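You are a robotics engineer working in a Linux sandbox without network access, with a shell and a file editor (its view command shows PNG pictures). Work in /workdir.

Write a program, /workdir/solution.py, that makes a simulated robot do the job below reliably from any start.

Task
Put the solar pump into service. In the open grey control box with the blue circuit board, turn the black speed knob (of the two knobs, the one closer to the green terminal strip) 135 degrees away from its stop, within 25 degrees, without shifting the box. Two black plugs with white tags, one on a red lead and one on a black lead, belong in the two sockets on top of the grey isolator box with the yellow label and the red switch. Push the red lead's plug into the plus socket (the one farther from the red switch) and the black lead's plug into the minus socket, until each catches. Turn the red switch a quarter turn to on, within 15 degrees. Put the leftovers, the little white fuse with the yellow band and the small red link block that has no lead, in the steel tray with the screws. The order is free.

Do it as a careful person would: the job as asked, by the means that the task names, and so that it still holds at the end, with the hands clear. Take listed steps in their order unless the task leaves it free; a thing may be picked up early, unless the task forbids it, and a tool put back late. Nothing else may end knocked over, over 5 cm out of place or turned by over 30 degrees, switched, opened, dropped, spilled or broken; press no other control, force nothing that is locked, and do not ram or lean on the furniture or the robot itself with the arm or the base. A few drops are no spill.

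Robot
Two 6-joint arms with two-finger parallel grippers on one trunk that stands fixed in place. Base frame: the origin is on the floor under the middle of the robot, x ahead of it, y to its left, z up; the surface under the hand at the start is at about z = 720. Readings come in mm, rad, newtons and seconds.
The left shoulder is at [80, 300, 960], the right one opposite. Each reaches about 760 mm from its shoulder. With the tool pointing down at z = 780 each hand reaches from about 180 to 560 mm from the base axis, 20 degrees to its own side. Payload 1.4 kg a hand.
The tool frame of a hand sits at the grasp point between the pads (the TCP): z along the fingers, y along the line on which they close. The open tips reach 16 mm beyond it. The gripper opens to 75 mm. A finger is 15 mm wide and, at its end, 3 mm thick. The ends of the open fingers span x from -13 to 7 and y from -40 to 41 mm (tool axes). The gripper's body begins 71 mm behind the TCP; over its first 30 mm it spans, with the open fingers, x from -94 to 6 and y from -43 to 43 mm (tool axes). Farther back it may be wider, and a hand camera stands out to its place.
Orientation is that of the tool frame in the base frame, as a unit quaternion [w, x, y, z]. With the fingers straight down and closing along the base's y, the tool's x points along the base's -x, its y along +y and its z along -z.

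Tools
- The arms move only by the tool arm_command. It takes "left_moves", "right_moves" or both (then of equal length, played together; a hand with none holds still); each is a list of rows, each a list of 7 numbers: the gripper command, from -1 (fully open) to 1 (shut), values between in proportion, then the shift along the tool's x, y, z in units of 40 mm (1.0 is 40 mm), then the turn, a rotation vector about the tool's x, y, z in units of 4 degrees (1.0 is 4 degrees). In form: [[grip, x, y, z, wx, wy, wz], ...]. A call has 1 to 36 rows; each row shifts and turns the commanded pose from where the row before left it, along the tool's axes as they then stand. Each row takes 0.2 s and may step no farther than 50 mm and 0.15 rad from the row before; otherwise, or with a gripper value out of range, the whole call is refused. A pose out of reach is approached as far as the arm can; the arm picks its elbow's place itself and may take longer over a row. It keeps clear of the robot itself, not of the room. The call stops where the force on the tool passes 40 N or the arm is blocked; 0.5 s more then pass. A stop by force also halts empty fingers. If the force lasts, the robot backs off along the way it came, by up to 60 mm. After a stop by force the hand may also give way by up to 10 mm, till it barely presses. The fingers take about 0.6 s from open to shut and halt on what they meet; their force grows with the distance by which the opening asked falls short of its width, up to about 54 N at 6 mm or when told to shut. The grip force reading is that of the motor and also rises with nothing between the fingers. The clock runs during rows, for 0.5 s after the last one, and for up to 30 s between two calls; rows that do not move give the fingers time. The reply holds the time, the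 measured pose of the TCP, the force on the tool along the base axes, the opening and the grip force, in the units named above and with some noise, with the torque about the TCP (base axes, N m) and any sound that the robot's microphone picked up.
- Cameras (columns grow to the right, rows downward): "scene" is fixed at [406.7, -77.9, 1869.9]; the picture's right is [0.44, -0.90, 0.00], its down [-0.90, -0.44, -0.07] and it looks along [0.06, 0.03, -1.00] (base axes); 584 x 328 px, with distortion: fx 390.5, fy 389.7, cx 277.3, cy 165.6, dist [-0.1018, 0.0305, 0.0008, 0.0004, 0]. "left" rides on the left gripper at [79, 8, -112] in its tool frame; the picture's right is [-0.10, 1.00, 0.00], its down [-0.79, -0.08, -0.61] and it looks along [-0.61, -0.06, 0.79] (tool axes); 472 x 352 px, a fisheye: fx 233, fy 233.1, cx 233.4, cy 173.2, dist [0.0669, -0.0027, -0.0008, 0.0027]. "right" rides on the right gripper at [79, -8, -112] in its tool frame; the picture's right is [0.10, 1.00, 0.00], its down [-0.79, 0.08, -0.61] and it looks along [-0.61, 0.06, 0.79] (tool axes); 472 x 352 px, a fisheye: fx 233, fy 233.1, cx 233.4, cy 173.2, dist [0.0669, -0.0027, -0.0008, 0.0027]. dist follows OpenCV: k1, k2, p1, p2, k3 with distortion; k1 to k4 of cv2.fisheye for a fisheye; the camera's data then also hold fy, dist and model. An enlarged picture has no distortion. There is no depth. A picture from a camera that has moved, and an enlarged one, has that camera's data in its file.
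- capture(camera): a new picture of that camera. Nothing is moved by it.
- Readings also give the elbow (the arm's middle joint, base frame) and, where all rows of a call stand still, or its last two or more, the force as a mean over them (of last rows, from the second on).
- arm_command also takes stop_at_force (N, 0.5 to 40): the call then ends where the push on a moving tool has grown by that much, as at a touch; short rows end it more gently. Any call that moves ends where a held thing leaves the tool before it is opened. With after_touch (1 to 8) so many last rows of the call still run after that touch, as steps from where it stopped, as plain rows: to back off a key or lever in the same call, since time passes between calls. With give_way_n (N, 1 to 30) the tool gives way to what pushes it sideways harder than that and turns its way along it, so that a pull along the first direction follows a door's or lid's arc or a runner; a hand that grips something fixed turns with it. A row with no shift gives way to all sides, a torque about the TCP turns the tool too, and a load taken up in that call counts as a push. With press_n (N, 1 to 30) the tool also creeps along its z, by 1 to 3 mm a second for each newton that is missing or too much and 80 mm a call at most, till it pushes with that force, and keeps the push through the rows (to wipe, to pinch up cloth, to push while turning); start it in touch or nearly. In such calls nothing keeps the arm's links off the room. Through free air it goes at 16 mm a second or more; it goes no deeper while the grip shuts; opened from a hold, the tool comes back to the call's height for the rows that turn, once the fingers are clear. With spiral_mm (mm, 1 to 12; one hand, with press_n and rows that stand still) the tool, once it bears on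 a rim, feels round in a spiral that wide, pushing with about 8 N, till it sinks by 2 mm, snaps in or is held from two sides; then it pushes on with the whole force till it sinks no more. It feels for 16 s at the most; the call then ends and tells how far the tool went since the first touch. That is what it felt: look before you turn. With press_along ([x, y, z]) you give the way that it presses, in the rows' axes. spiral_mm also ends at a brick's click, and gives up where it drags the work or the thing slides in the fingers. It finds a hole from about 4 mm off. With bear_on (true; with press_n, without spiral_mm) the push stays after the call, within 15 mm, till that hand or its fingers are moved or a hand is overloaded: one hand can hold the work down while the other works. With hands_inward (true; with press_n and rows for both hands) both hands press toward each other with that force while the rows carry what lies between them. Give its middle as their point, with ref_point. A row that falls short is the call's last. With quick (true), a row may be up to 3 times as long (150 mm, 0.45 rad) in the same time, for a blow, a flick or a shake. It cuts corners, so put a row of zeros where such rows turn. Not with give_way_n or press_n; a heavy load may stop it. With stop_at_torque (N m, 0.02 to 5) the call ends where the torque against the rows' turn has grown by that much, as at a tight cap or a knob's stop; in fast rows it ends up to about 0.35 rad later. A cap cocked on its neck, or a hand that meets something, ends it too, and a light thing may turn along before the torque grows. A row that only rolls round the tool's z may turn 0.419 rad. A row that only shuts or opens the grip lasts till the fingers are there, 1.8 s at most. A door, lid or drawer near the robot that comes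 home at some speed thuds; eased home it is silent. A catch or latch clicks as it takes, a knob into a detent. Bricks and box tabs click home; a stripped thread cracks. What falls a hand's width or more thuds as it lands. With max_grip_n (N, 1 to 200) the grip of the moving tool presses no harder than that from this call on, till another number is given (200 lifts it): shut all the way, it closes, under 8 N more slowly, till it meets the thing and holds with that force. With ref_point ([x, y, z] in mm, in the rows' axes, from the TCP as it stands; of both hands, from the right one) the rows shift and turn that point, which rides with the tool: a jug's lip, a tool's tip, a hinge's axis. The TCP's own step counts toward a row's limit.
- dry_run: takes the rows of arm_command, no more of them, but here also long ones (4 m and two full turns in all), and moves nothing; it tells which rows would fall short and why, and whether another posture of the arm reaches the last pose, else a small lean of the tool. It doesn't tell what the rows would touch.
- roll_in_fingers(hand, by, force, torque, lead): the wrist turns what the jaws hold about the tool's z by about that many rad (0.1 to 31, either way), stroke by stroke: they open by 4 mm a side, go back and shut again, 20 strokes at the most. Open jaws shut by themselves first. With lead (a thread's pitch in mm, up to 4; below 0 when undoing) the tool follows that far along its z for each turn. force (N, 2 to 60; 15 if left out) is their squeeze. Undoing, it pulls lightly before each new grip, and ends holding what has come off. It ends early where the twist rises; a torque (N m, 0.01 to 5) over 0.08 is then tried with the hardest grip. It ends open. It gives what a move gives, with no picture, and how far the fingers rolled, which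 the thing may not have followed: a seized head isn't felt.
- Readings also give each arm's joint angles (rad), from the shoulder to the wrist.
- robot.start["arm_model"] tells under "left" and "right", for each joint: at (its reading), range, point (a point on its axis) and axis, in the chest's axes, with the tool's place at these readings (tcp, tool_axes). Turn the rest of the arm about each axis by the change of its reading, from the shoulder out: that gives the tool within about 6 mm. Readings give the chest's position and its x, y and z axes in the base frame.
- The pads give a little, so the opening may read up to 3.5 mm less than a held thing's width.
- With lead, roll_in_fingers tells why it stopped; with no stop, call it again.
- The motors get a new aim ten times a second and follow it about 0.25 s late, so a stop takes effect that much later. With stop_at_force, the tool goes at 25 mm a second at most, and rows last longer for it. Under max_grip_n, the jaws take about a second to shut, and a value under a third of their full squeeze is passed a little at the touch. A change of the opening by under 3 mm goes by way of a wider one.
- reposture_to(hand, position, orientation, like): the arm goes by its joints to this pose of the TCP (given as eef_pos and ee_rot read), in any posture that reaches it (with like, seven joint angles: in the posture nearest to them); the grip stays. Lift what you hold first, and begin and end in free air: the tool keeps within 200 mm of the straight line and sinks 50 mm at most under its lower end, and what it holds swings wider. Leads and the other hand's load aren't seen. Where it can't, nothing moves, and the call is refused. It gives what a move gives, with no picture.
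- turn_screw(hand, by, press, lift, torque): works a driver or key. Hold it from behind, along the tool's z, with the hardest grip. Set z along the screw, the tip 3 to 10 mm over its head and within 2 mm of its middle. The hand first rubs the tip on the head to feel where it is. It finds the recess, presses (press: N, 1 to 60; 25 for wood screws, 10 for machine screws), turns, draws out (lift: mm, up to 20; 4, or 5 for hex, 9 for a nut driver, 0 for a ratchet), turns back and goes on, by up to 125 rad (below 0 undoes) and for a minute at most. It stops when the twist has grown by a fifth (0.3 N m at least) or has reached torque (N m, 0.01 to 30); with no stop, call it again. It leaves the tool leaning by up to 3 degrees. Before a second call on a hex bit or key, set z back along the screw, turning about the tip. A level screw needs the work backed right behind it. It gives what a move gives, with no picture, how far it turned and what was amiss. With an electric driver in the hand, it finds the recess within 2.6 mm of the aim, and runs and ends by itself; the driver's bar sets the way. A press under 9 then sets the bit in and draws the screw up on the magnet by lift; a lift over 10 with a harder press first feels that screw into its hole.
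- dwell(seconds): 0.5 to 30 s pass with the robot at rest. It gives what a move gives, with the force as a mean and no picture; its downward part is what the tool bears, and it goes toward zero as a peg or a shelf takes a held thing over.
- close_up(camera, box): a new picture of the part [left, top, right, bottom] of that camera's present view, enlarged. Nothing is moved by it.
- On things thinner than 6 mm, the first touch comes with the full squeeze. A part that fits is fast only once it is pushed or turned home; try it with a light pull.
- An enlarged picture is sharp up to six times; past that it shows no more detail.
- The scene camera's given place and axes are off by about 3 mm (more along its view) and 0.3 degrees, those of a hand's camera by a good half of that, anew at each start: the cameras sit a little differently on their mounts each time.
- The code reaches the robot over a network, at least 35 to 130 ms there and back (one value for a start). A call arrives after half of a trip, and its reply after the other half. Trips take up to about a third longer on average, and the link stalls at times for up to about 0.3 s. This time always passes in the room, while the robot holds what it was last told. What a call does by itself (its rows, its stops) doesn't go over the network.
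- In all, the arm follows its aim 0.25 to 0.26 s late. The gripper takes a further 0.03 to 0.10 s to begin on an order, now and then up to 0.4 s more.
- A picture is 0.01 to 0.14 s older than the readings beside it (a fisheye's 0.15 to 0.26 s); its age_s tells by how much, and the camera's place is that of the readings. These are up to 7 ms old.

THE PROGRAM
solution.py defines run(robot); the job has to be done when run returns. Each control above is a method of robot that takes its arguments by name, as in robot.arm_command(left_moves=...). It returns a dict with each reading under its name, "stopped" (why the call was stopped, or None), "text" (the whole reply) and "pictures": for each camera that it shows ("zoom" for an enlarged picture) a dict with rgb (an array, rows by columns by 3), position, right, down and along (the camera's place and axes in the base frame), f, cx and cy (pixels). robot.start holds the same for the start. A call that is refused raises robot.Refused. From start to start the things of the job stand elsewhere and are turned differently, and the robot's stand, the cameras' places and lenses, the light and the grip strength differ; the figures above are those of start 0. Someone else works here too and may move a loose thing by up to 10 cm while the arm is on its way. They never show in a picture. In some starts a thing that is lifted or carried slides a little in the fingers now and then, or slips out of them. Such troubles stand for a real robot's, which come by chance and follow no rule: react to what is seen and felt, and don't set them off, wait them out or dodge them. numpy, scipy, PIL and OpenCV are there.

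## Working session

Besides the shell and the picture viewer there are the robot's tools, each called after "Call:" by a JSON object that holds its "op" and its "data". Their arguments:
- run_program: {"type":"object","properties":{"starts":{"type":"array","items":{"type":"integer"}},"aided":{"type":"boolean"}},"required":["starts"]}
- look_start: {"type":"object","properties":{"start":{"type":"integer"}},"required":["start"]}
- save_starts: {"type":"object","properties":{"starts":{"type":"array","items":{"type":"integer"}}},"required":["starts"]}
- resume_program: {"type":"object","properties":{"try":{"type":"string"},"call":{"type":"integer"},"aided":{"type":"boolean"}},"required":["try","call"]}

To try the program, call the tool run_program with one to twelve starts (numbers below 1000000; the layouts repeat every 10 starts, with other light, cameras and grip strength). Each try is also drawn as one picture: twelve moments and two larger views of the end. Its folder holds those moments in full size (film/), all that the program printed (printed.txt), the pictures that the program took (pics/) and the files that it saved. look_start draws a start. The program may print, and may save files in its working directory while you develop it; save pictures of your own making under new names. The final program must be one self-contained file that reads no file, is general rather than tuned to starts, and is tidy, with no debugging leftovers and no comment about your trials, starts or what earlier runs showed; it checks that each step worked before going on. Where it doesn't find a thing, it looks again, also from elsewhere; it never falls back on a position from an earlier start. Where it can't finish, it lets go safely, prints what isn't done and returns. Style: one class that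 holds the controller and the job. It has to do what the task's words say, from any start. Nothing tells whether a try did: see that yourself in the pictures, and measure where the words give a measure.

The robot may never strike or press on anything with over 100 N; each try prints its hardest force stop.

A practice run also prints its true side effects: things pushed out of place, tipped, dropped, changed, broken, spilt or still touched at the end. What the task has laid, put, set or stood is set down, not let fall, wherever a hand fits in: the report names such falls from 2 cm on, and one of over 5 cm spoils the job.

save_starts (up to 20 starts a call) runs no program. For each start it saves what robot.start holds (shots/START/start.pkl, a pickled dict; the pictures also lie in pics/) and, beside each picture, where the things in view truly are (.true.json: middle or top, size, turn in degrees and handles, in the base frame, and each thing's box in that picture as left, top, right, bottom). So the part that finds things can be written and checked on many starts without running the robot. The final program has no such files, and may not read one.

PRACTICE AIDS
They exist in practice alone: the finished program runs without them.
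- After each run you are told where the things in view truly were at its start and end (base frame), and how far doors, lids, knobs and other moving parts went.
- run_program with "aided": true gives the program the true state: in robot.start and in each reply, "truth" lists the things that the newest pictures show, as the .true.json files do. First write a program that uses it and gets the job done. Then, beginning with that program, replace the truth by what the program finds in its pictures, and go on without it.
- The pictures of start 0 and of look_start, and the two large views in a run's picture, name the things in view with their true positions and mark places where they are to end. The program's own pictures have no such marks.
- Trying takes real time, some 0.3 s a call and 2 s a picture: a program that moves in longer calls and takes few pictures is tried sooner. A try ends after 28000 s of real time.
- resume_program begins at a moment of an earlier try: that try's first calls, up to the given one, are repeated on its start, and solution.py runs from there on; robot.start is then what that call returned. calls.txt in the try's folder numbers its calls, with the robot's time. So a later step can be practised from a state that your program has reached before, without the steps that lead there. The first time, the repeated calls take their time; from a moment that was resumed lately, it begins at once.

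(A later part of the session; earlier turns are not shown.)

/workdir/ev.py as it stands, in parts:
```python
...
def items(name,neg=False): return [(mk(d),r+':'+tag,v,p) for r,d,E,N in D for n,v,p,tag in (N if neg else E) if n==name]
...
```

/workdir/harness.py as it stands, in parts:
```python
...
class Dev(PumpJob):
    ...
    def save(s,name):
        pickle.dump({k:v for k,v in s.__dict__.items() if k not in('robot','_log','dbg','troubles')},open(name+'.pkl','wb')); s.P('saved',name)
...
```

View /workdir/v/a.png

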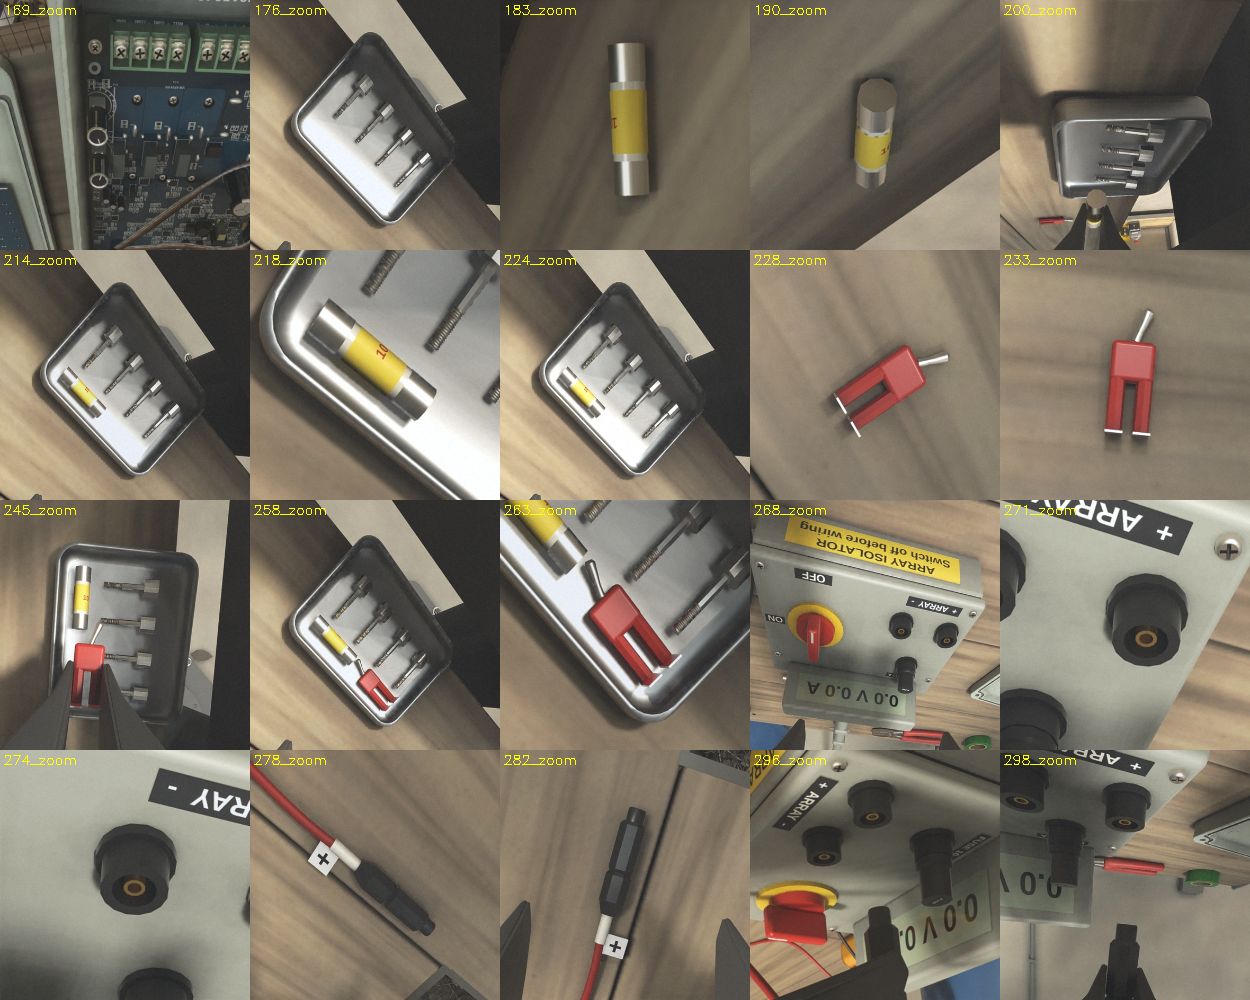

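Call:
{"op": "run_program", "data": {"starts": [370,371,372,373,374,387]}}

```text
start 370: the program ran to its end; ended at 886 s after 382 calls; force stops 0; side effects: none; picture: runs/044_start370/film.png
truly, at the start (base frame, mm): speed knob middle [592.0, 239.0, 773.0], turned to 0.0 degrees (shut 0.0, open 270.0); plus array plug middle [419.0, -21.0, 729.0], turned 0.0 degrees; array isolator box middle [680.0, -230.0, 780.0], turned -90.0 degrees; minus array plug middle [451.0, 220.0, 729.0], turned 171.0 degrees; isolator switch middle [665.0, -278.0, 794.0], turned to 0.0 degrees (shut 0.0, open 90.0); yellow-banded suspect fuse middle [216.0, 2.0, 725.0], turned -177.0 degrees; screw tray middle [274.0, -308.0, 728.0], turned 163.0 degrees; tank sensor link middle [214.0, -30.0, 727.0], turned -90.0 degrees; sensor gland nut middle [489.0, 276.0, 767.0], turned to 0.0 degrees (shut 0.0, open 180.0); pump gland nut middle [492.0, 308.0, 767.0], turned to 0.0 degrees (shut 0.0, open 180.0); solar gland nut middle [502.0, 342.0, 767.0], turned to 0.0 degrees (shut 0.0, open 180.0); battery gland nut middle [509.0, 366.0, 767.0], turned to 0.0 degrees (shut 0.0, open 180.0); knurled cover screw middle [281.0, -273.0, 728.0], turned -148.0 degrees; knurled cover screw middle [274.0, -295.0, 728.0], turned -148.0 degrees; knurled cover screw middle [268.0, -317.0, 728.0], turned -148.0 degrees; knurled cover screw middle [261.0, -339.0, 728.0], turned -148.0 degrees
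truly, at the end (base frame, mm): speed knob middle [591.0, 239.0, 773.0], turned to 144.9 degrees (shut 0.0, open 270.0); plus array plug middle [641.0, -147.0, 830.0], turned 109.0 degrees; array isolator box middle [680.0, -230.0, 780.0], turned -90.0 degrees; minus array plug middle [643.0, -193.0, 830.0], turned 105.0 degrees; isolator switch middle [666.0, -279.0, 794.0], turned to 89.5 degrees (shut 0.0, open 90.0); yellow-banded suspect fuse middle [295.0, -339.0, 729.0], turned 74.0 degrees; screw tray middle [278.0, -309.0, 728.0], turned 163.0 degrees; tank sensor link middle [305.0, -299.0, 731.0], turned 160.0 degrees; knurled cover screw middle [264.0, -340.0, 728.0], turned -148.0 degrees; knurled cover screw middle [271.0, -318.0, 728.0], turned -148.0 degrees; knurled cover screw middle [277.0, -295.0, 728.0], turned -145.0 degrees; knurled cover screw middle [284.0, -274.0, 728.0], turned -148.0 degrees; mode switch middle [504.0, 387.0, 778.0], turned to 0.0 degrees (shut -25.0, open 25.0); W fork lug middle [448.0, 655.0, 724.0], turned -33.0 degrees; battery gland nut middle [508.0, 367.0, 767.0], turned to 0.0 degrees (shut 0.0, open 180.0); solar gland nut middle [501.0, 344.0, 767.0], turned to 0.0 degrees (shut 0.0, open 180.0)
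truly, parts that move: speed knob turns from 0 (shut) to 270 (open) degrees: 0 at the start, 0 to 145.4 on the way, 144.9 at the end; isolator switch turns from 0 (shut) to 90 (open) degrees: 0 at the start, 0 to 89.5 on the way, 89.5 at the end; sensor gland nut turns from 0 (shut) to 180 (open) degrees: 0 at the start, 0 to 0 on the way, 0 at the end; pump gland nut turns from 0 (shut) to 180 (open) degrees: 0 at the start, 0 to 0 on the way, 0 at the end; solar gland nut turns from 0 (shut) to 180 (open) degrees: 0 at the start, 0 to 0 on the way, 0 at the end; battery gland nut turns from 0 (shut) to 180 (open) degrees: 0 at the start, 0 to 0 on the way, 0 at the end; mode switch turns from -25 (shut) to 25 (open) degrees: 0 at the start, 0 to 0 on the way, 0 at the end; W terminal screw turns from 0 (shut) to 360 (open) degrees: 0 at the start, 0 to 0 on the way, 0 at the end
Done: turn the speed knob.
Done: put the fuse in the tray.
Done: put the link block in the tray.
Done: push the red lead's plug in.
Done: push the black lead's plug in.
Done: turn the switch on.
Done: check the red lead's plug.
Done: check the black lead's plug.

start 371: the program ran to its end; ended at 909 s after 393 calls; force stops 0; side effects: none; picture: runs/044_start371/film.png
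truly, at the start (base frame, mm): speed knob middle [642.0, 239.0, 773.0], turned to 0.0 degrees (shut 0.0, open 270.0); plus array plug middle [469.0, -21.0, 729.0], turned 0.0 degrees; array isolator box middle [730.0, -230.0, 780.0], turned -90.0 degrees; minus array plug middle [501.0, 220.0, 729.0], turned 171.0 degrees; isolator switch middle [715.0, -278.0, 794.0], turned to 0.0 degrees (shut 0.0, open 90.0); yellow-banded suspect fuse middle [410.0, -25.0, 725.0], turned -167.0 degrees; screw tray middle [222.0, -135.0, 728.0], turned -124.0 degrees; tank sensor link middle [264.0, -30.0, 727.0], turned -90.0 degrees; knurled cover screw middle [229.0, -144.0, 728.0], turned -76.0 degrees; knurled cover screw middle [209.0, -131.0, 728.0], turned -76.0 degrees; knurled cover screw middle [248.0, -157.0, 728.0], turned -76.0 degrees; knurled cover screw middle [190.0, -118.0, 728.0], turned -76.0 degrees; sensor gland nut middle [539.0, 276.0, 767.0], turned to 0.0 degrees (shut 0.0, open 180.0); pump gland nut middle [542.0, 307.0, 767.0], turned to 0.0 degrees (shut 0.0, open 180.0); solar gland nut middle [552.0, 342.0, 767.0], turned to 0.0 degrees (shut 0.0, open 180.0); battery gland nut middle [559.0, 366.0, 767.0], turned to 0.0 degrees (shut 0.0, open 180.0)
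truly, at the end (base frame, mm): plus array plug middle [689.0, -148.0, 829.0], turned 108.0 degrees; array isolator box middle [730.0, -230.0, 780.0], turned -90.0 degrees; minus array plug middle [690.0, -193.0, 829.0], turned 102.0 degrees; isolator switch middle [716.0, -279.0, 794.0], turned to 89.6 degrees (shut 0.0, open 90.0); yellow-banded suspect fuse middle [252.0, -128.0, 729.0], turned -34.0 degrees; screw tray middle [222.0, -135.0, 728.0], turned -124.0 degrees; tank sensor link middle [224.0, -176.0, 732.0], turned -38.0 degrees; tank test switch middle [204.0, -164.0, 735.0], turned to -20.0 degrees (shut -20.0, open 20.0); knurled cover screw middle [244.0, -154.0, 728.0], turned -40.0 degrees; knurled cover screw middle [225.0, -142.0, 729.0], turned -36.0 degrees; knurled cover screw middle [210.0, -131.0, 728.0], turned -76.0 degrees; W fork lug middle [498.0, 655.0, 724.0], turned -33.0 degrees; mode switch middle [554.0, 387.0, 778.0], turned to 0.0 degrees (shut -25.0, open 25.0)
truly, parts that move: speed knob turns from 0 (shut) to 270 (open) degrees: 0 at the start, 0 to 146.3 on the way, 144.6 at the end; isolator switch turns from 0 (shut) to 90 (open) degrees: 0 at the start, 0 to 89.6 on the way, 89.6 at the end; sensor gland nut turns from 0 (shut) to 180 (open) degrees: 0 at the start, 0 to 0 on the way, 0 at the end; pump gland nut turns from 0 (shut) to 180 (open) degrees: 0 at the start, 0 to 0 on the way, 0 at the end; solar gland nut turns from 0 (shut) to 180 (open) degrees: 0 at the start, 0 to 0 on the way, 0 at the end; battery gland nut turns from 0 (shut) to 180 (open) degrees: 0 at the start, 0 to 0 on the way, 0 at the end; mode switch turns from -25 (shut) to 25 (open) degrees: 0 at the start, 0 to 0 on the way, 0 at the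 end; TANK terminal screw turns from 0 (shut) to 360 (open) degrees: 0 at the start, 0 to 0 on the way, 0 at the end
Done: turn the speed knob.
Done: put the fuse in the tray.
Done: put the link block in the tray.
Done: push the red lead's plug in.
Done: push the black lead's plug in.
Done: turn the switch on.
Done: check the red lead's plug.
Done: check the black lead's plug.

start 372: the program ran to its end; ended at 951 s after 404 calls; force stops 0; side effects: none; picture: runs/044_start372/film.png
truly, at the start (base frame, mm): speed knob middle [592.0, 289.0, 773.0], turned to 0.0 degrees (shut 0.0, open 270.0); plus array plug middle [419.0, 29.0, 729.0], turned 0.0 degrees; array isolator box middle [680.0, -180.0, 780.0], turned -90.0 degrees; minus array plug middle [451.0, 270.0, 729.0], turned 171.0 degrees; isolator switch middle [665.0, -228.0, 794.0], turned to 0.0 degrees (shut 0.0, open 90.0); yellow-banded suspect fuse middle [259.0, 70.0, 725.0], turned -1.0 degrees; screw tray middle [287.0, -137.0, 728.0], turned 147.0 degrees; tank sensor link middle [214.0, 20.0, 727.0], turned -90.0 degrees; knurled cover screw middle [291.0, -125.0, 728.0], turned -165.0 degrees; knurled cover screw middle [278.0, -144.0, 728.0], turned -165.0 degrees; knurled cover screw middle [304.0, -105.0, 728.0], turned -165.0 degrees; knurled cover screw middle [266.0, -163.0, 728.0], turned -165.0 degrees; solar gland nut middle [502.0, 392.0, 767.0], turned to 0.0 degrees (shut 0.0, open 180.0); battery gland nut middle [509.0, 416.0, 767.0], turned to 0.0 degrees (shut 0.0, open 180.0); pump gland nut middle [492.0, 357.0, 767.0], turned to 0.0 degrees (shut 0.0, open 180.0); sensor gland nut middle [489.0, 326.0, 767.0], turned to 0.0 degrees (shut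 0.0, open 180.0)
truly, at the end (base frame, mm): plus array plug middle [637.0, -99.0, 829.0], turned 116.0 degrees; array isolator box middle [680.0, -180.0, 780.0], turned -90.0 degrees; minus array plug middle [638.0, -144.0, 829.0], turned 111.0 degrees; isolator switch middle [666.0, -229.0, 794.0], turned to 90.0 degrees (shut 0.0, open 90.0); yellow-banded suspect fuse middle [321.0, -129.0, 729.0], turned 56.0 degrees; screw tray middle [288.0, -138.0, 728.0], turned 147.0 degrees; tank sensor link middle [298.0, -164.0, 731.0], turned -31.0 degrees; mode switch middle [504.0, 437.0, 778.0], turned to 0.0 degrees (shut -25.0, open 25.0); sealed battery No. 1 middle [480.0, -650.0, 770.0], turned -86.0 degrees; solar gland nut middle [500.0, 394.0, 767.0], turned to 0.0 degrees (shut 0.0, open 180.0); battery gland nut middle [508.0, 418.0, 767.0], turned to 0.0 degrees (shut 0.0, open 180.0); pump gland nut middle [490.0, 360.0, 767.0], turned to 0.0 degrees (shut 0.0, open 180.0); sensor gland nut middle [487.0, 328.0, 767.0], turned to 0.0 degrees (shut 0.0, open 180.0); tank test switch middle [284.0, -181.0, 727.0], turned to -20.0 degrees (shut -20.0, open 20.0); knurled cover screw middle [267.0, -164.0, 728.0], turned -165.0 degrees
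truly, parts that move: speed knob turns from 0 (shut) to 270 (open) degrees: 0 at the start, 0 to 146.4 on the way, 146.1 at the end; isolator switch turns from 0 (shut) to 90 (open) degrees: 0 at the start, 0 to 90 on the way, 90 at the end; solar gland nut turns from 0 (shut) to 180 (open) degrees: 0 at the start, 0 to 0 on the way, 0 at the end; battery gland nut turns from 0 (shut) to 180 (open) degrees: 0 at the start, 0 to 0 on the way, 0 at the end; pump gland nut turns from 0 (shut) to 180 (open) degrees: 0 at the start, 0 to 0 on the way, 0 at the end; sensor gland nut turns from 0 (shut) to 180 (open) degrees: 0 at the start, 0 to 0 on the way, 0 at the end; mode switch turns from -25 (shut) to 25 (open) degrees: 0 at the start, 0 to 0 on the way, 0 at the end; TANK terminal screw turns from 0 (shut) to 360 (open) degrees: 0 at the start, 0 to 0 on the way, 0 at the end
Done: turn the speed knob.
Done: put the fuse in the tray.
Done: put the link block in the tray.
Done: push the red lead's plug in.
Done: push the black lead's plug in.
Done: turn the switch on.
Done: check the red lead's plug.
Done: check the black lead's plug.

start 373: the program ran to its end; ended at 900 s after 387 calls; force stops 0; side effects: none; picture: runs/044_start373/film.png
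truly, at the start (base frame, mm): plus array plug middle [419.0, 29.0, 729.0], turned 0.0 degrees; array isolator box middle [680.0, -180.0, 780.0], turned -90.0 degrees; minus array plug middle [451.0, 270.0, 729.0], turned 171.0 degrees; isolator switch middle [665.0, -228.0, 794.0], turned to 0.0 degrees (shut 0.0, open 90.0); yellow-banded suspect fuse middle [270.0, 142.0, 725.0], turned -86.0 degrees; screw tray middle [306.0, -44.0, 728.0], turned -173.0 degrees; tank sensor link middle [214.0, 20.0, 727.0], turned -90.0 degrees; knurled cover screw middle [307.0, -78.0, 728.0], turned -124.0 degrees; knurled cover screw middle [304.0, -55.0, 728.0], turned -124.0 degrees; knurled cover screw middle [301.0, -32.0, 728.0], turned -124.0 degrees; knurled cover screw middle [298.0, -9.0, 728.0], turned -124.0 degrees; solar gland nut middle [502.0, 392.0, 767.0], turned to 0.0 degrees (shut 0.0, open 180.0); battery gland nut middle [509.0, 416.0, 767.0], turned to 0.0 degrees (shut 0.0, open 180.0); pump gland nut middle [492.0, 358.0, 767.0], turned to 0.0 degrees (shut 0.0, open 180.0); sensor gland nut middle [489.0, 326.0, 767.0], turned to 0.0 degrees (shut 0.0, open 180.0); black array lead middle [417.0, 632.0, 723.0]
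truly, at the end (base frame, mm): plus array plug middle [639.0, -98.0, 829.0], turned 113.0 degrees; array isolator box middle [680.0, -180.0, 780.0], turned -90.0 degrees; minus array plug middle [642.0, -143.0, 829.0], turned 90.0 degrees; isolator switch middle [666.0, -229.0, 794.0], turned to 89.1 degrees (shut 0.0, open 90.0); yellow-banded suspect fuse middle [331.0, -8.0, 729.0], turned -82.0 degrees; screw tray middle [308.0, -43.0, 728.0], turned -172.0 degrees; tank sensor link middle [337.0, -65.0, 731.0], turned -173.0 degrees; mode switch middle [504.0, 437.0, 778.0], turned to 0.0 degrees (shut -25.0, open 25.0); P- fork lug middle [434.0, 352.0, 724.0], turned -158.0 degrees; solar gland nut middle [501.0, 394.0, 767.0], turned to 0.0 degrees (shut 0.0, open 180.0); sealed battery No. 1 middle [480.0, -650.0, 770.0], turned -86.0 degrees; battery gland nut middle [508.0, 418.0, 767.0], turned to 0.0 degrees (shut 0.0, open 180.0); pump gland nut middle [490.0, 360.0, 767.0], turned to 0.0 degrees (shut 0.0, open 180.0); sensor gland nut middle [487.0, 329.0, 767.0], turned to 0.0 degrees (shut 0.0, open 180.0)
truly, parts that move: isolator switch turns from 0 (shut) to 90 (open) degrees: 0 at the start, 0 to 89.1 on the way, 89.1 at the end; solar gland nut turns from 0 (shut) to 180 (open) degrees: 0 at the start, 0 to 0 on the way, 0 at the end; battery gland nut turns from 0 (shut) to 180 (open) degrees: 0 at the start, 0 to 0 on the way, 0 at the end; pump gland nut turns from 0 (shut) to 180 (open) degrees: 0 at the start, 0 to 0 on the way, 0 at the end; sensor gland nut turns from 0 (shut) to 180 (open) degrees: 0 at the start, 0 to 0 on the way, 0 at the end; speed knob turns from 0 (shut) to 270 (open) degrees: 0 at the start, 0 to 143.3 on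 the way, 143.3 at the end; mode switch turns from -25 (shut) to 25 (open) degrees: 0 at the start, 0 to 0 on the way, 0 at the end; TANK terminal screw turns from 0 (shut) to 360 (open) degrees: 0 at the start, 0 to 0 on the way, 0 at the end
Done: turn the speed knob.
Done: put the fuse in the tray.
Done: put the link block in the tray.
Done: push the red lead's plug in.
Done: push the black lead's plug in.
Done: turn the switch on.
Done: check the red lead's plug.
Done: check the black lead's plug.

start 374: the program ran to its end; ended at 903 s after 388 calls; force stops 0; side effects: none; picture: runs/044_start374/film.png
truly, at the start (base frame, mm): plus array plug middle [469.0, -21.0, 729.0], turned 0.0 degrees; array isolator box middle [730.0, -230.0, 780.0], turned -90.0 degrees; minus array plug middle [501.0, 220.0, 729.0], turned 171.0 degrees; isolator switch middle [715.0, -278.0, 794.0], turned to 0.0 degrees (shut 0.0, open 90.0); yellow-banded suspect fuse middle [222.0, 67.0, 725.0], turned 171.0 degrees; screw tray middle [277.0, -190.0, 728.0], turned -54.0 degrees; tank sensor link middle [264.0, -30.0, 727.0], turned -90.0 degrees; knurled cover screw middle [306.0, -174.0, 728.0], turned -6.0 degrees; knurled cover screw middle [287.0, -187.0, 728.0], turned -6.0 degrees; knurled cover screw middle [269.0, -200.0, 728.0], turned -6.0 degrees; knurled cover screw middle [250.0, -214.0, 728.0], turned -6.0 degrees; black array lead middle [467.0, 582.0, 723.0]; red array lead middle [490.0, -293.0, 723.0]; P+ fork lug middle [525.0, -155.0, 724.0], turned 114.0 degrees; battery gland nut middle [559.0, 366.0, 767.0], turned to 0.0 degrees (shut 0.0, open 180.0); solar gland nut middle [552.0, 342.0, 767.0], turned to 0.0 degrees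 (shut 0.0, open 180.0)
truly, at the end (base frame, mm): plus array plug middle [689.0, -148.0, 830.0], turned 109.0 degrees; array isolator box middle [730.0, -230.0, 780.0], turned -90.0 degrees; minus array plug middle [686.0, -195.0, 830.0], turned 105.0 degrees; isolator switch middle [716.0, -279.0, 794.0], turned to 89.4 degrees (shut 0.0, open 90.0); yellow-banded suspect fuse middle [240.0, -182.0, 729.0], turned -143.0 degrees; screw tray middle [275.0, -187.0, 728.0], turned -54.0 degrees; tank sensor link middle [284.0, -151.0, 731.0], turned -54.0 degrees; knurled cover screw middle [249.0, -211.0, 728.0], turned -5.0 degrees; knurled cover screw middle [267.0, -198.0, 728.0], turned -5.0 degrees; knurled cover screw middle [286.0, -184.0, 728.0], turned -6.0 degrees; knurled cover screw middle [305.0, -171.0, 728.0], turned -6.0 degrees; tank test switch middle [264.0, -162.0, 727.0], turned to -20.0 degrees (shut -20.0, open 20.0)
truly, parts that move: isolator switch turns from 0 (shut) to 90 (open) degrees: 0 at the start, 0 to 89.4 on the way, 89.4 at the end; battery gland nut turns from 0 (shut) to 180 (open) degrees: 0 at the start, 0 to 0 on the way, 0 at the end; solar gland nut turns from 0 (shut) to 180 (open) degrees: 0 at the start, 0 to 0 on the way, 0 at the end; speed knob turns from 0 (shut) to 270 (open) degrees: 0 at the start, 0 to 145.8 on the way, 144.4 at the end; pump gland nut turns from 0 (shut) to 180 (open) degrees: 0 at the start, 0 to 0 on the way, 0 at the end; sensor gland nut turns from 0 (shut) to 180 (open) degrees: 0 at the start, 0 to 0 on the way, 0 at the end; mode switch turns from -25 (shut) to 25 (open) degrees: 0 at the start, 0 to 0 on the way, 0 at the end; TANK terminal screw turns from 0 (shut) to 360 (open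) degrees: 0 at the start, 0 to 0 on the way, 0 at the end
Done: turn the speed knob.
Done: put the fuse in the tray.
Done: put the link block in the tray.
Done: push the red lead's plug in.
Done: push the black lead's plug in.
Done: turn the switch on.
Done: check the red lead's plug.
Done: check the black lead's plug.

start 387: the program ran to its end; ended at 876 s after 383 calls; force stops 0; side effects: none; picture: runs/044_start387/film.png
truly, at the start (base frame, mm): plus array plug middle [419.0, 29.0, 729.0], turned 0.0 degrees; array isolator box middle [680.0, -180.0, 780.0], turned -90.0 degrees; minus array plug middle [451.0, 270.0, 729.0], turned 171.0 degrees; isolator switch middle [665.0, -228.0, 794.0], turned to 0.0 degrees (shut 0.0, open 90.0); yellow-banded suspect fuse middle [413.0, 108.0, 725.0], turned -20.0 degrees; screw tray middle [203.0, -207.0, 728.0], turned -95.0 degrees; tank sensor link middle [214.0, 20.0, 727.0], turned -90.0 degrees; knurled cover screw middle [236.0, -214.0, 728.0], turned -47.0 degrees; knurled cover screw middle [213.0, -212.0, 728.0], turned -47.0 degrees; knurled cover screw middle [190.0, -209.0, 728.0], turned -47.0 degrees; knurled cover screw middle [167.0, -207.0, 728.0], turned -47.0 degrees; solar gland nut middle [502.0, 392.0, 767.0], turned to 0.0 degrees (shut 0.0, open 180.0); battery gland nut middle [509.0, 416.0, 767.0], turned to 0.0 degrees (shut 0.0, open 180.0); pump gland nut middle [492.0, 358.0, 767.0], turned to 0.0 degrees (shut 0.0, open 180.0); black array lead middle [417.0, 632.0, 723.0]; sensor gland nut middle [489.0, 326.0, 767.0], turned to 0.0 degrees (shut 0.0, open 180.0)
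truly, at the end (base frame, mm): plus array plug middle [638.0, -98.0, 829.0], turned 114.0 degrees; array isolator box middle [680.0, -180.0, 780.0], turned -90.0 degrees; minus array plug middle [636.0, -145.0, 829.0], turned 111.0 degrees; isolator switch middle [666.0, -229.0, 794.0], turned to 89.3 degrees (shut 0.0, open 90.0); yellow-banded suspect fuse middle [225.0, -183.0, 729.0], turned 175.0 degrees; screw tray middle [203.0, -207.0, 728.0], turned -95.0 degrees; tank sensor link middle [217.0, -241.0, 732.0], turned -13.0 degrees; tank test switch middle [194.0, -241.0, 735.0], turned to -20.0 degrees (shut -20.0, open 20.0); knurled cover screw middle [209.0, -212.0, 729.0], turned -7.0 degrees; knurled cover screw middle [190.0, -209.0, 728.0], turned -47.0 degrees; knurled cover screw middle [232.0, -214.0, 729.0], turned -5.0 degrees; P- fork lug middle [422.0, 350.0, 725.0], turned -158.0 degrees; mode switch middle [504.0, 437.0, 778.0], turned to 0.0 degrees (shut -25.0, open 25.0); solar gland nut middle [500.0, 394.0, 767.0], turned to 0.0 degrees (shut 0.0, open 180.0); battery gland nut middle [508.0, 418.0, 767.0], turned to 0.0 degrees (shut 0.0, open 180.0); pump gland nut middle [490.0, 360.0, 767.0], turned to 0.0 degrees (shut 0.0, open 180.0)
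truly, parts that move: isolator switch turns from 0 (shut) to 90 (open) degrees: 0 at the start, 0 to 89.3 on the way, 89.3 at the end; solar gland nut turns from 0 (shut) to 180 (open) degrees: 0 at the start, 0 to 0 on the way, 0 at the end; battery gland nut turns from 0 (shut) to 180 (open) degrees: 0 at the start, 0 to 0 on the way, 0 at the end; pump gland nut turns from 0 (shut) to 180 (open) degrees: 0 at the start, 0 to 0 on the way, 0 at the end; sensor gland nut turns from 0 (shut) to 180 (open) degrees: 0 at the start, 0 to 0 on the way, 0 at the end; speed knob turns from 0 (shut) to 270 (open) degrees: 0 at the start, 0 to 144.2 on the way, 144.2 at the end; mode switch turns from -25 (shut) to 25 (open) degrees: 0 at the start, 0 to 0 on the way, 0 at the end; TANK terminal screw turns from 0 (shut) to 360 (open) degrees: 0 at the start, 0 to 0 on the way, 0 at the end
Done: turn the speed knob.
Done: put the fuse in the tray.
Done: put the link block in the tray.
Done: push the red lead's plug in.
Done: push the black lead's plug in.
Done: turn the switch on.
Done: check the red lead's plug.
Done: check the black lead's plug.
```

```bash
cd /workdir && cmp solution.py good_v3.py && echo same && wc -l solution.py && python3 -m py_compile solution.py && ls -d */ && ls -d */*044* */*043* 2>/dev/null | head -40; grep -n "open(\|np.load\|pickle\|truth" solution.py
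```

```text
same
1541 solution.py
__pycache__/
pics/
runs/
shots/
src/
start0/
v/
runs/043_start275
runs/043_start276
runs/043_start277
runs/043_start278
runs/043_start279
runs/043_start285
runs/044_start370
runs/044_start371
runs/044_start372
runs/044_start373
runs/044_start374
runs/044_start387
```

```bash
cd /workdir && for s in 044_start371 044_start387 043_start277; do echo == $s; ls runs/$s; ls runs/$s/film; ls runs/$s/pics | grep png | tail -12; tail -25 runs/$s/printed.txt; done
```

```text
== 044_start371
calls.txt
film
film.png
pics
printed.txt
solution.py
00_0s.png
01_27s.png
02_66s.png
03_88s.png
04_143s.png
05_205s.png
06_255s.png
07_383s.png
08_477s.png
09_599s.png
10_857s.png
11_909s.png
329_zoom.png
330_zoom.png
334_zoom.png
360_zoom.png
364_zoom.png
381_zoom.png
383_zoom.png
401_zoom.png
407_zoom.png
433_zoom.png
436_zoom.png
439_zoom.png
Done: turn the speed knob.
Done: put the fuse in the tray.
Done: put the link block in the tray.
Done: push the red lead's plug in.
Done: push the black lead's plug in.
Done: turn the switch on.
Done: check the red lead's plug.
Done: check the black lead's plug.
== 044_start387
calls.txt
film
film.png
pics
printed.txt
solution.py
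00_0s.png
01_27s.png
02_51s.png
03_88s.png
04_141s.png
05_177s.png
06_226s.png
07_322s.png
08_402s.png
09_568s.png
10_712s.png
11_876s.png
328_zoom.png
349_zoom.png
354_zoom.png
369_zoom.png
372_zoom.png
375_zoom.png
377_zoom.png
393_zoom.png
399_zoom.png
422_zoom.png
425_zoom.png
428_zoom.png
Done: turn the speed knob.
Done: put the fuse in the tray.
Done: put the link block in the tray.
Done: push the red lead's plug in.
Done: push the black lead's plug in.
Done: turn the switch on.
Done: check the red lead's plug.
Done: check the black lead's plug.
== 043_start277
calls.txt
film
film.png
pics
printed.txt
solution.py
00_0s.png
01_23s.png
02_62s.png
03_84s.png
04_109s.png
05_192s.png
06_240s.png
07_376s.png
08_465s.png
09_604s.png
10_834s.png
11_921s.png
343_zoom.png
344_zoom.png
348_zoom.png
374_zoom.png
378_zoom.png
395_zoom.png
397_zoom.png
414_zoom.png
420_zoom.png
445_zoom.png
448_zoom.png
451_zoom.png
Done: turn the speed knob.
Done: put the fuse in the tray.
Done: put the link block in the tray.
Done: push the red lead's plug in.
Done: push the black lead's plug in.
Done: turn the switch on.
Done: check the red lead's plug.
Done: check the black lead's plug.
```

View /workdir/runs/044_start371/film.png

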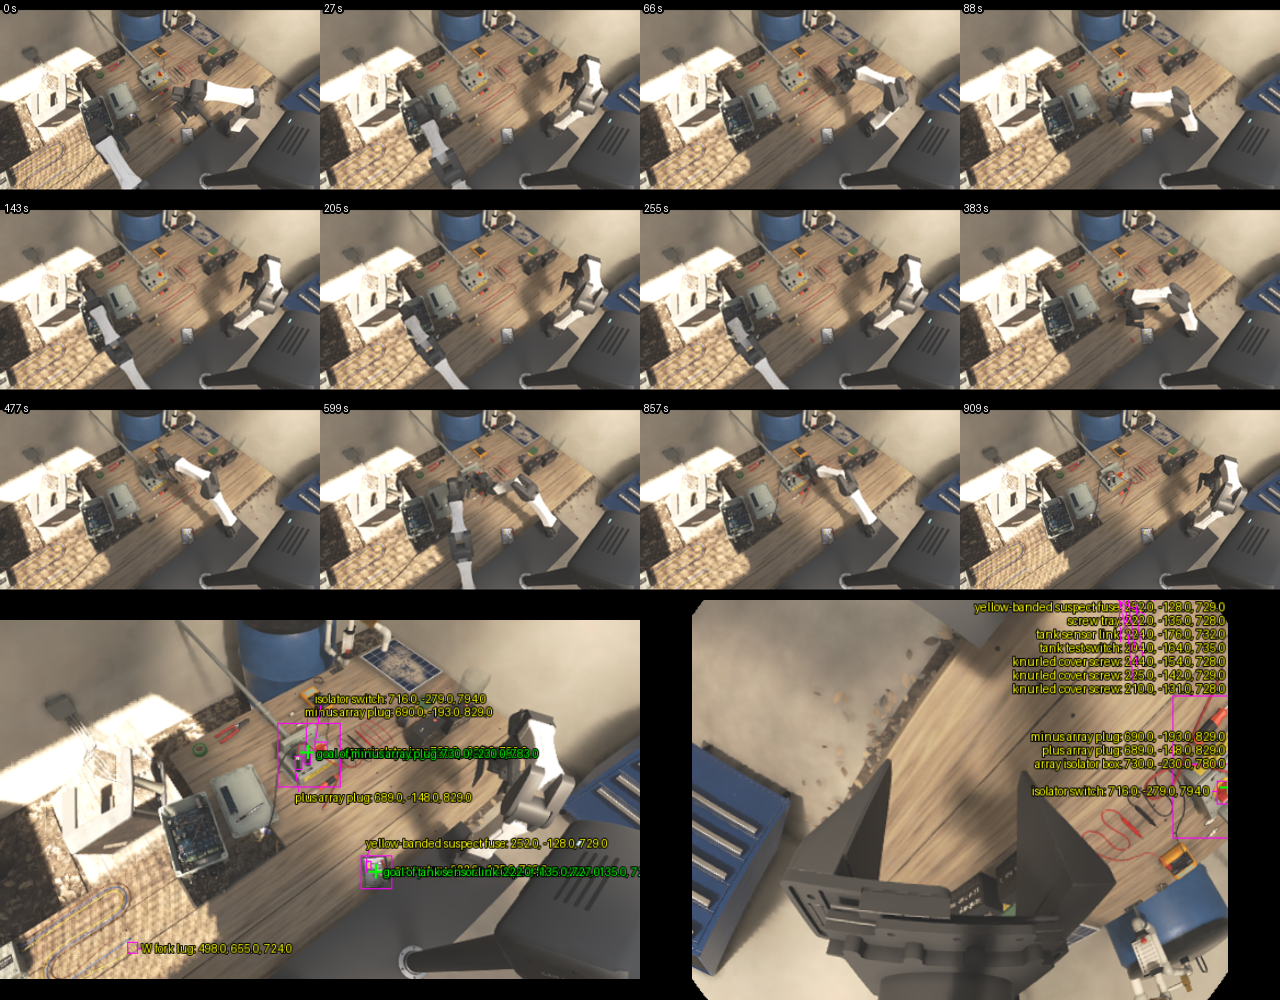

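View /workdir/runs/044_start387/film.png

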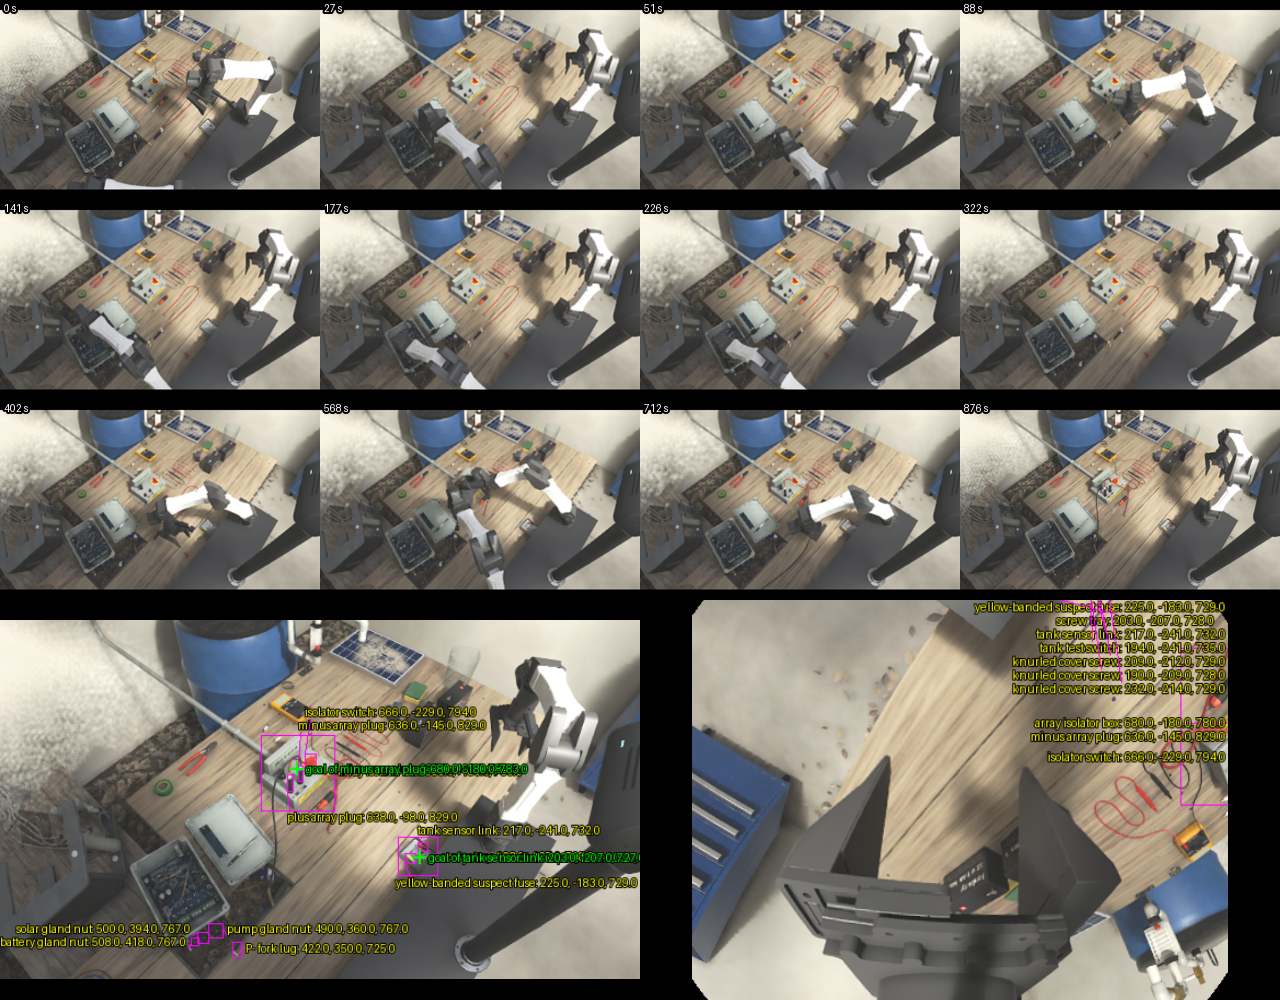

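View /workdir/runs/043_start277/film.png

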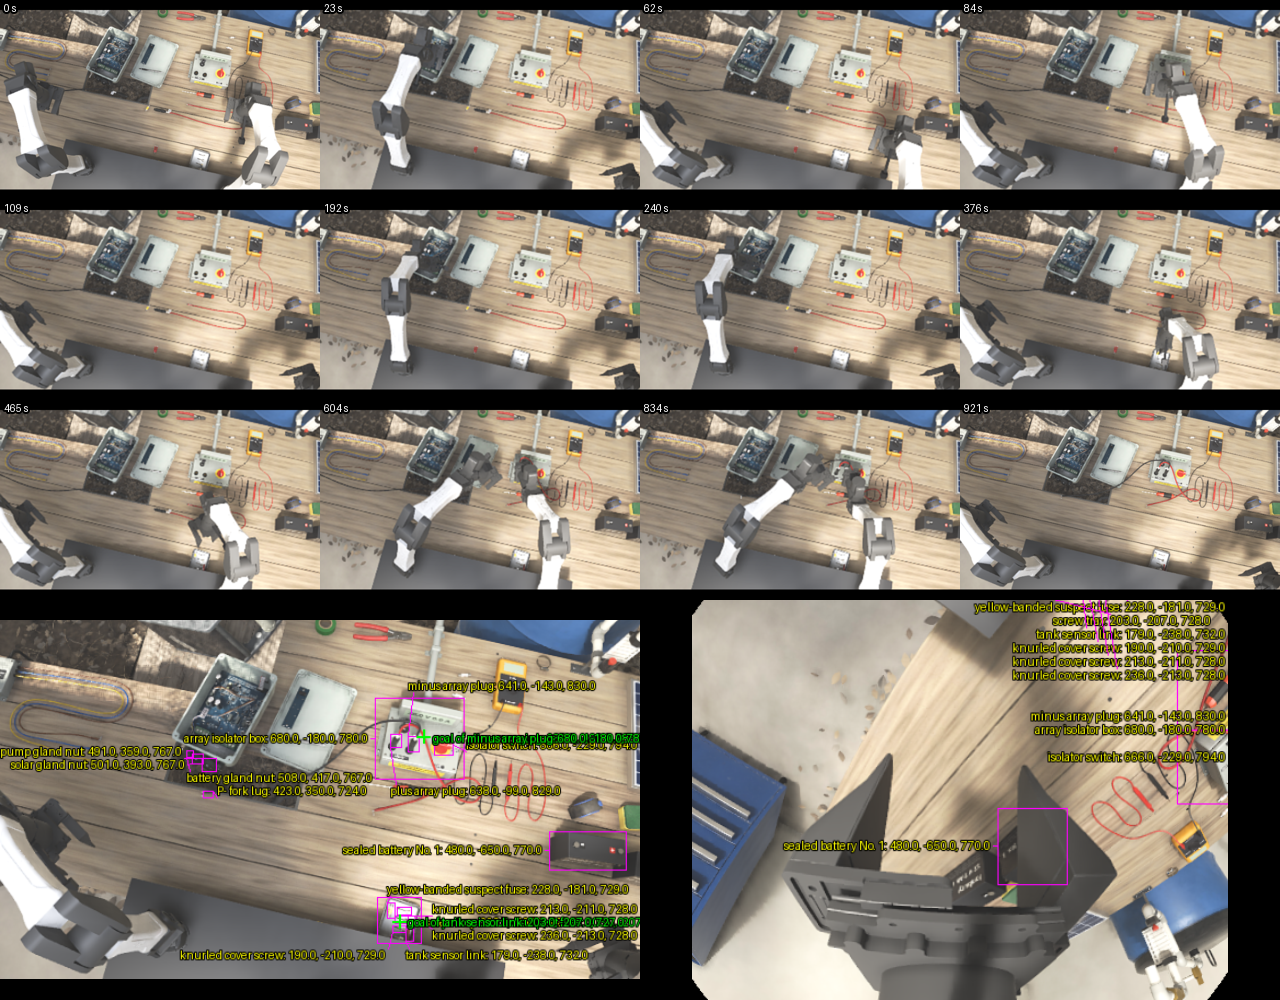

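```bash
cd /workdir && python3 - <<'E'
import glob
from PIL import Image
spots={'044_start371':(187,126),'044_start387':(208,117),'043_start277':(200,149)}
out=Image.new('RGB',(3*420,2*420))
for i,(r,(u,v)) in enumerate(spots.items()):
    fs=sorted(glob.glob(f'runs/{r}/film/*.png'))
    for j,f in enumerate((fs[1],fs[-1])):
        im=Image.open(f).convert('RGB'); s=im.width/320
        print(f,im.size)
        out.paste(im.crop([int(x*s) for x in (u-18,v-18,u+18,v+18)]).resize((420,420),Image.LANCZOS),(420*i,420*j))
out.save('v/tray_end_check.png')
E
for s in 044_start371 044_start387 043_start277; do echo == $s; ls runs/$s/pics | grep png | tr '\n' ' '; echo; done; head -c 600 runs/044_start371/calls.txt
```

```text
runs/044_start371/film/01_27s.png (640, 400)
runs/044_start371/film/11_909s.png (640, 400)
runs/044_start387/film/01_27s.png (640, 400)
runs/044_start387/film/11_876s.png (640, 400)
runs/043_start277/film/01_23s.png (640, 400)
runs/043_start277/film/11_921s.png (640, 400)
== 044_start371
000_left.png 000_right.png 000_scene.png 004_zoom.png 005_zoom.png 006_zoom.png 007_zoom.png 008_zoom.png 009_zoom.png 010_zoom.png 011_zoom.png 012_zoom.png 013_zoom.png 014_zoom.png 015_zoom.png 018_left.png 022_left.png 026_left.png 029_left.png 033_left.png 037_left.png 041_left.png 045_left.png 048_left.png 052_left.png 058_right.png 062_right.png 066_right.png 069_right.png 073_right.png 077_right.png 081_right.png 085_right.png 090_right.png 093_right.png 101_zoom.png 113_zoom.png 175_zoom.png 181_zoom.png 186_zoom.png 191_zoom.png 201_zoom.png 214_zoom.png 218_zoom.png 223_zoom.png 227_zoom.png 232_zoom.png 244_zoom.png 257_zoom.png 262_zoom.png 266_zoom.png 269_zoom.png 273_zoom.png 277_zoom.png 281_zoom.png 297_zoom.png 299_zoom.png 302_zoom.png 304_zoom.png 323_zoom.png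 329_zoom.png 330_zoom.png 334_zoom.png 360_zoom.png 364_zoom.png 381_zoom.png 383_zoom.png 401_zoom.png 407_zoom.png 433_zoom.png 436_zoom.png 439_zoom.png 
== 044_start387
000_left.png 000_right.png 000_scene.png 004_zoom.png 005_zoom.png 006_zoom.png 007_zoom.png 008_zoom.png 009_zoom.png 010_zoom.png 011_zoom.png 012_zoom.png 013_zoom.png 014_zoom.png 015_zoom.png 018_left.png 022_left.png 026_left.png 029_left.png 033_left.png 037_left.png 041_left.png 045_left.png 048_left.png 052_left.png 058_right.png 062_right.png 066_right.png 070_right.png 073_right.png 077_right.png 081_right.png 085_right.png 088_right.png 092_right.png 099_zoom.png 109_zoom.png 164_zoom.png 170_zoom.png 177_zoom.png 185_zoom.png 196_zoom.png 209_zoom.png 214_zoom.png 219_zoom.png 223_zoom.png 229_zoom.png 241_zoom.png 256_zoom.png 260_zoom.png 265_zoom.png 268_zoom.png 271_zoom.png 275_zoom.png 279_zoom.png 293_zoom.png 295_zoom.png 298_zoom.png 300_zoom.png 317_zoom.png 323_zoom.png 324_zoom.png 328_zoom.png 349_zoom.png 354_zoom.png 369_zoom.png 372_zoom.png 375_zoom.png 377_zoom.png 393_zoom.png 399_zoom.png 422_zoom.png 425_zoom.png 428_zoom.png 
== 043_start277
000_left.png 000_right.png 000_scene.png 005_zoom.png 006_zoom.png 007_zoom.png 008_zoom.png 009_zoom.png 010_zoom.png 011_zoom.png 012_zoom.png 013_zoom.png 014_zoom.png 015_zoom.png 016_zoom.png 020_left.png 024_left.png 028_left.png 031_left.png 035_left.png 039_left.png 043_left.png 046_left.png 050_left.png 053_left.png 060_right.png 064_right.png 068_right.png 072_right.png 075_right.png 079_right.png 083_right.png 087_right.png 090_right.png 094_right.png 101_zoom.png 114_zoom.png 173_zoom.png 180_zoom.png 187_zoom.png 196_zoom.png 210_zoom.png 222_zoom.png 227_zoom.png 232_zoom.png 236_zoom.png 242_zoom.png 254_zoom.png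 268_zoom.png 272_zoom.png 277_zoom.png 282_zoom.png 287_zoom.png 290_zoom.png 293_zoom.png 297_zoom.png 301_zoom.png 316_zoom.png 318_zoom.png 337_zoom.png 343_zoom.png 344_zoom.png 348_zoom.png 374_zoom.png 378_zoom.png 395_zoom.png 397_zoom.png 414_zoom.png 420_zoom.png 445_zoom.png 448_zoom.png 451_zoom.png 
1 3.4 s arm_command
2 8.0 s arm_command
3 8.1 s close_up
4 8.1 s close_up
5 8.2 s close_up
6 8.3 s close_up
7 8.3 s close_up
8 8.4 s close_up
9 8.5 s close_up
10 8.6 s close_up
11 8.6 s close_up
12 8.7 s close_up
13 8.8 s close_up
14 9.0 s close_up
15 11.8 s arm_command
16 12.9 s dwell
17 12.9 s capture
18 16.7 s arm_command
19 17.8 s dwell
20 17.8 s capture
21 22.2 s arm_command
22 23.3 s dwell
23 23.4 s capture
24 26.1 s arm_command
25 27.2 s dwell
26 27.3 s capture
27 29.3 s arm_command
28 30.3 s dwell
29 30.4 s capture
30 33.2 s arm_command
31 34.2 s dwell
32 34.3 s capture
33 38.7 s arm_c
```

View /workdir/v/tray_end_check.png

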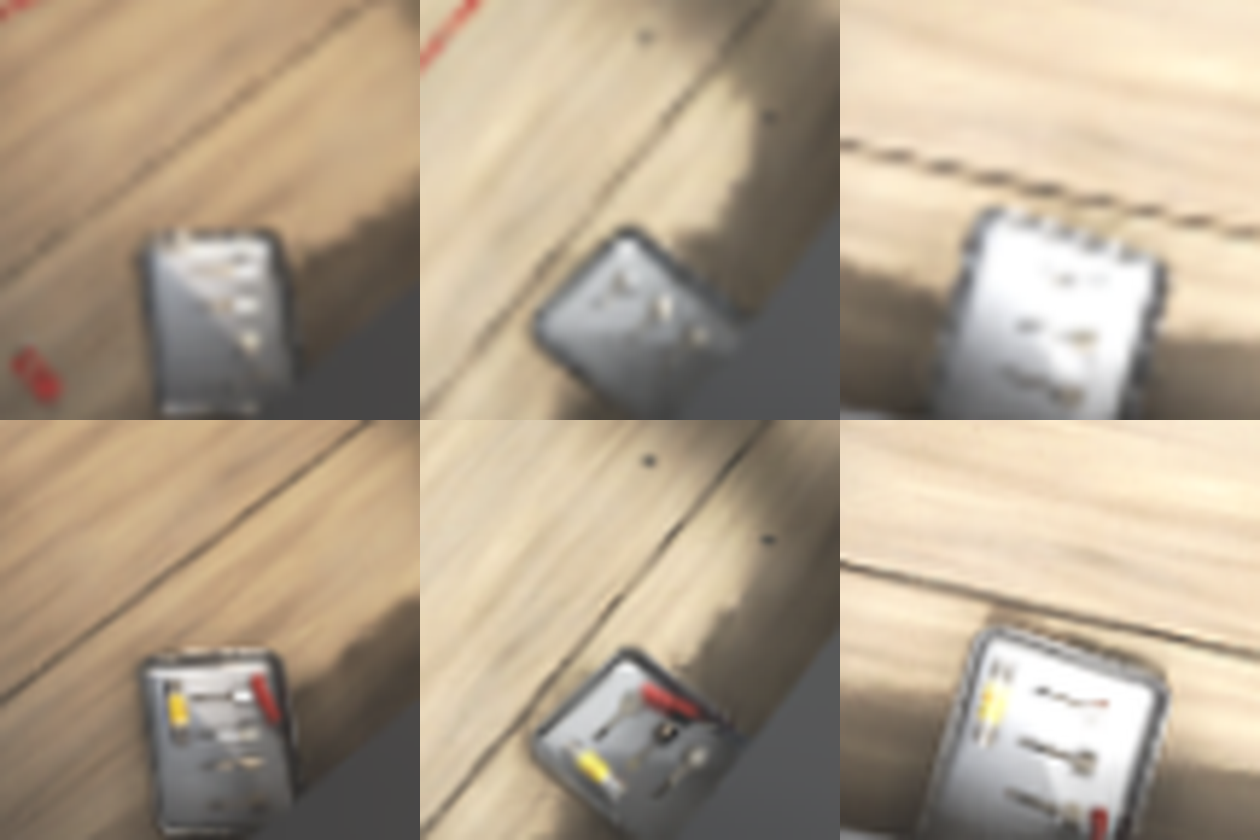

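```bash
cd /workdir && python3 - <<'E'
from PIL import Image, ImageDraw
sel={'044_start371':(244,257,262),'044_start387':(241,256,260),'043_start277':(254,268,272)}
W,H=440,330
out=Image.new('RGB',(3*W,3*H))
for j,(r,ns) in enumerate(sel.items()):
    for i,n in enumerate(ns):
        im=Image.open(f'runs/{r}/pics/{n:03d}_zoom.png').convert('RGB'); print(r,n,im.size)
        im.thumbnail((W,H)); ImageDraw.Draw(im).text((4,4),f'{r} {n}',fill='yellow')
        out.paste(im,(W*i,H*j))
out.save('v/tray_hand_check.png')
E
```

```text
044_start371 244 (472, 472)
044_start371 257 (472, 472)
044_start371 262 (472, 472)
044_start387 241 (472, 472)
044_start387 256 (472, 472)
044_start387 260 (472, 472)
043_start277 254 (472, 472)
043_start277 268 (472, 472)
043_start277 272 (472, 472)
```

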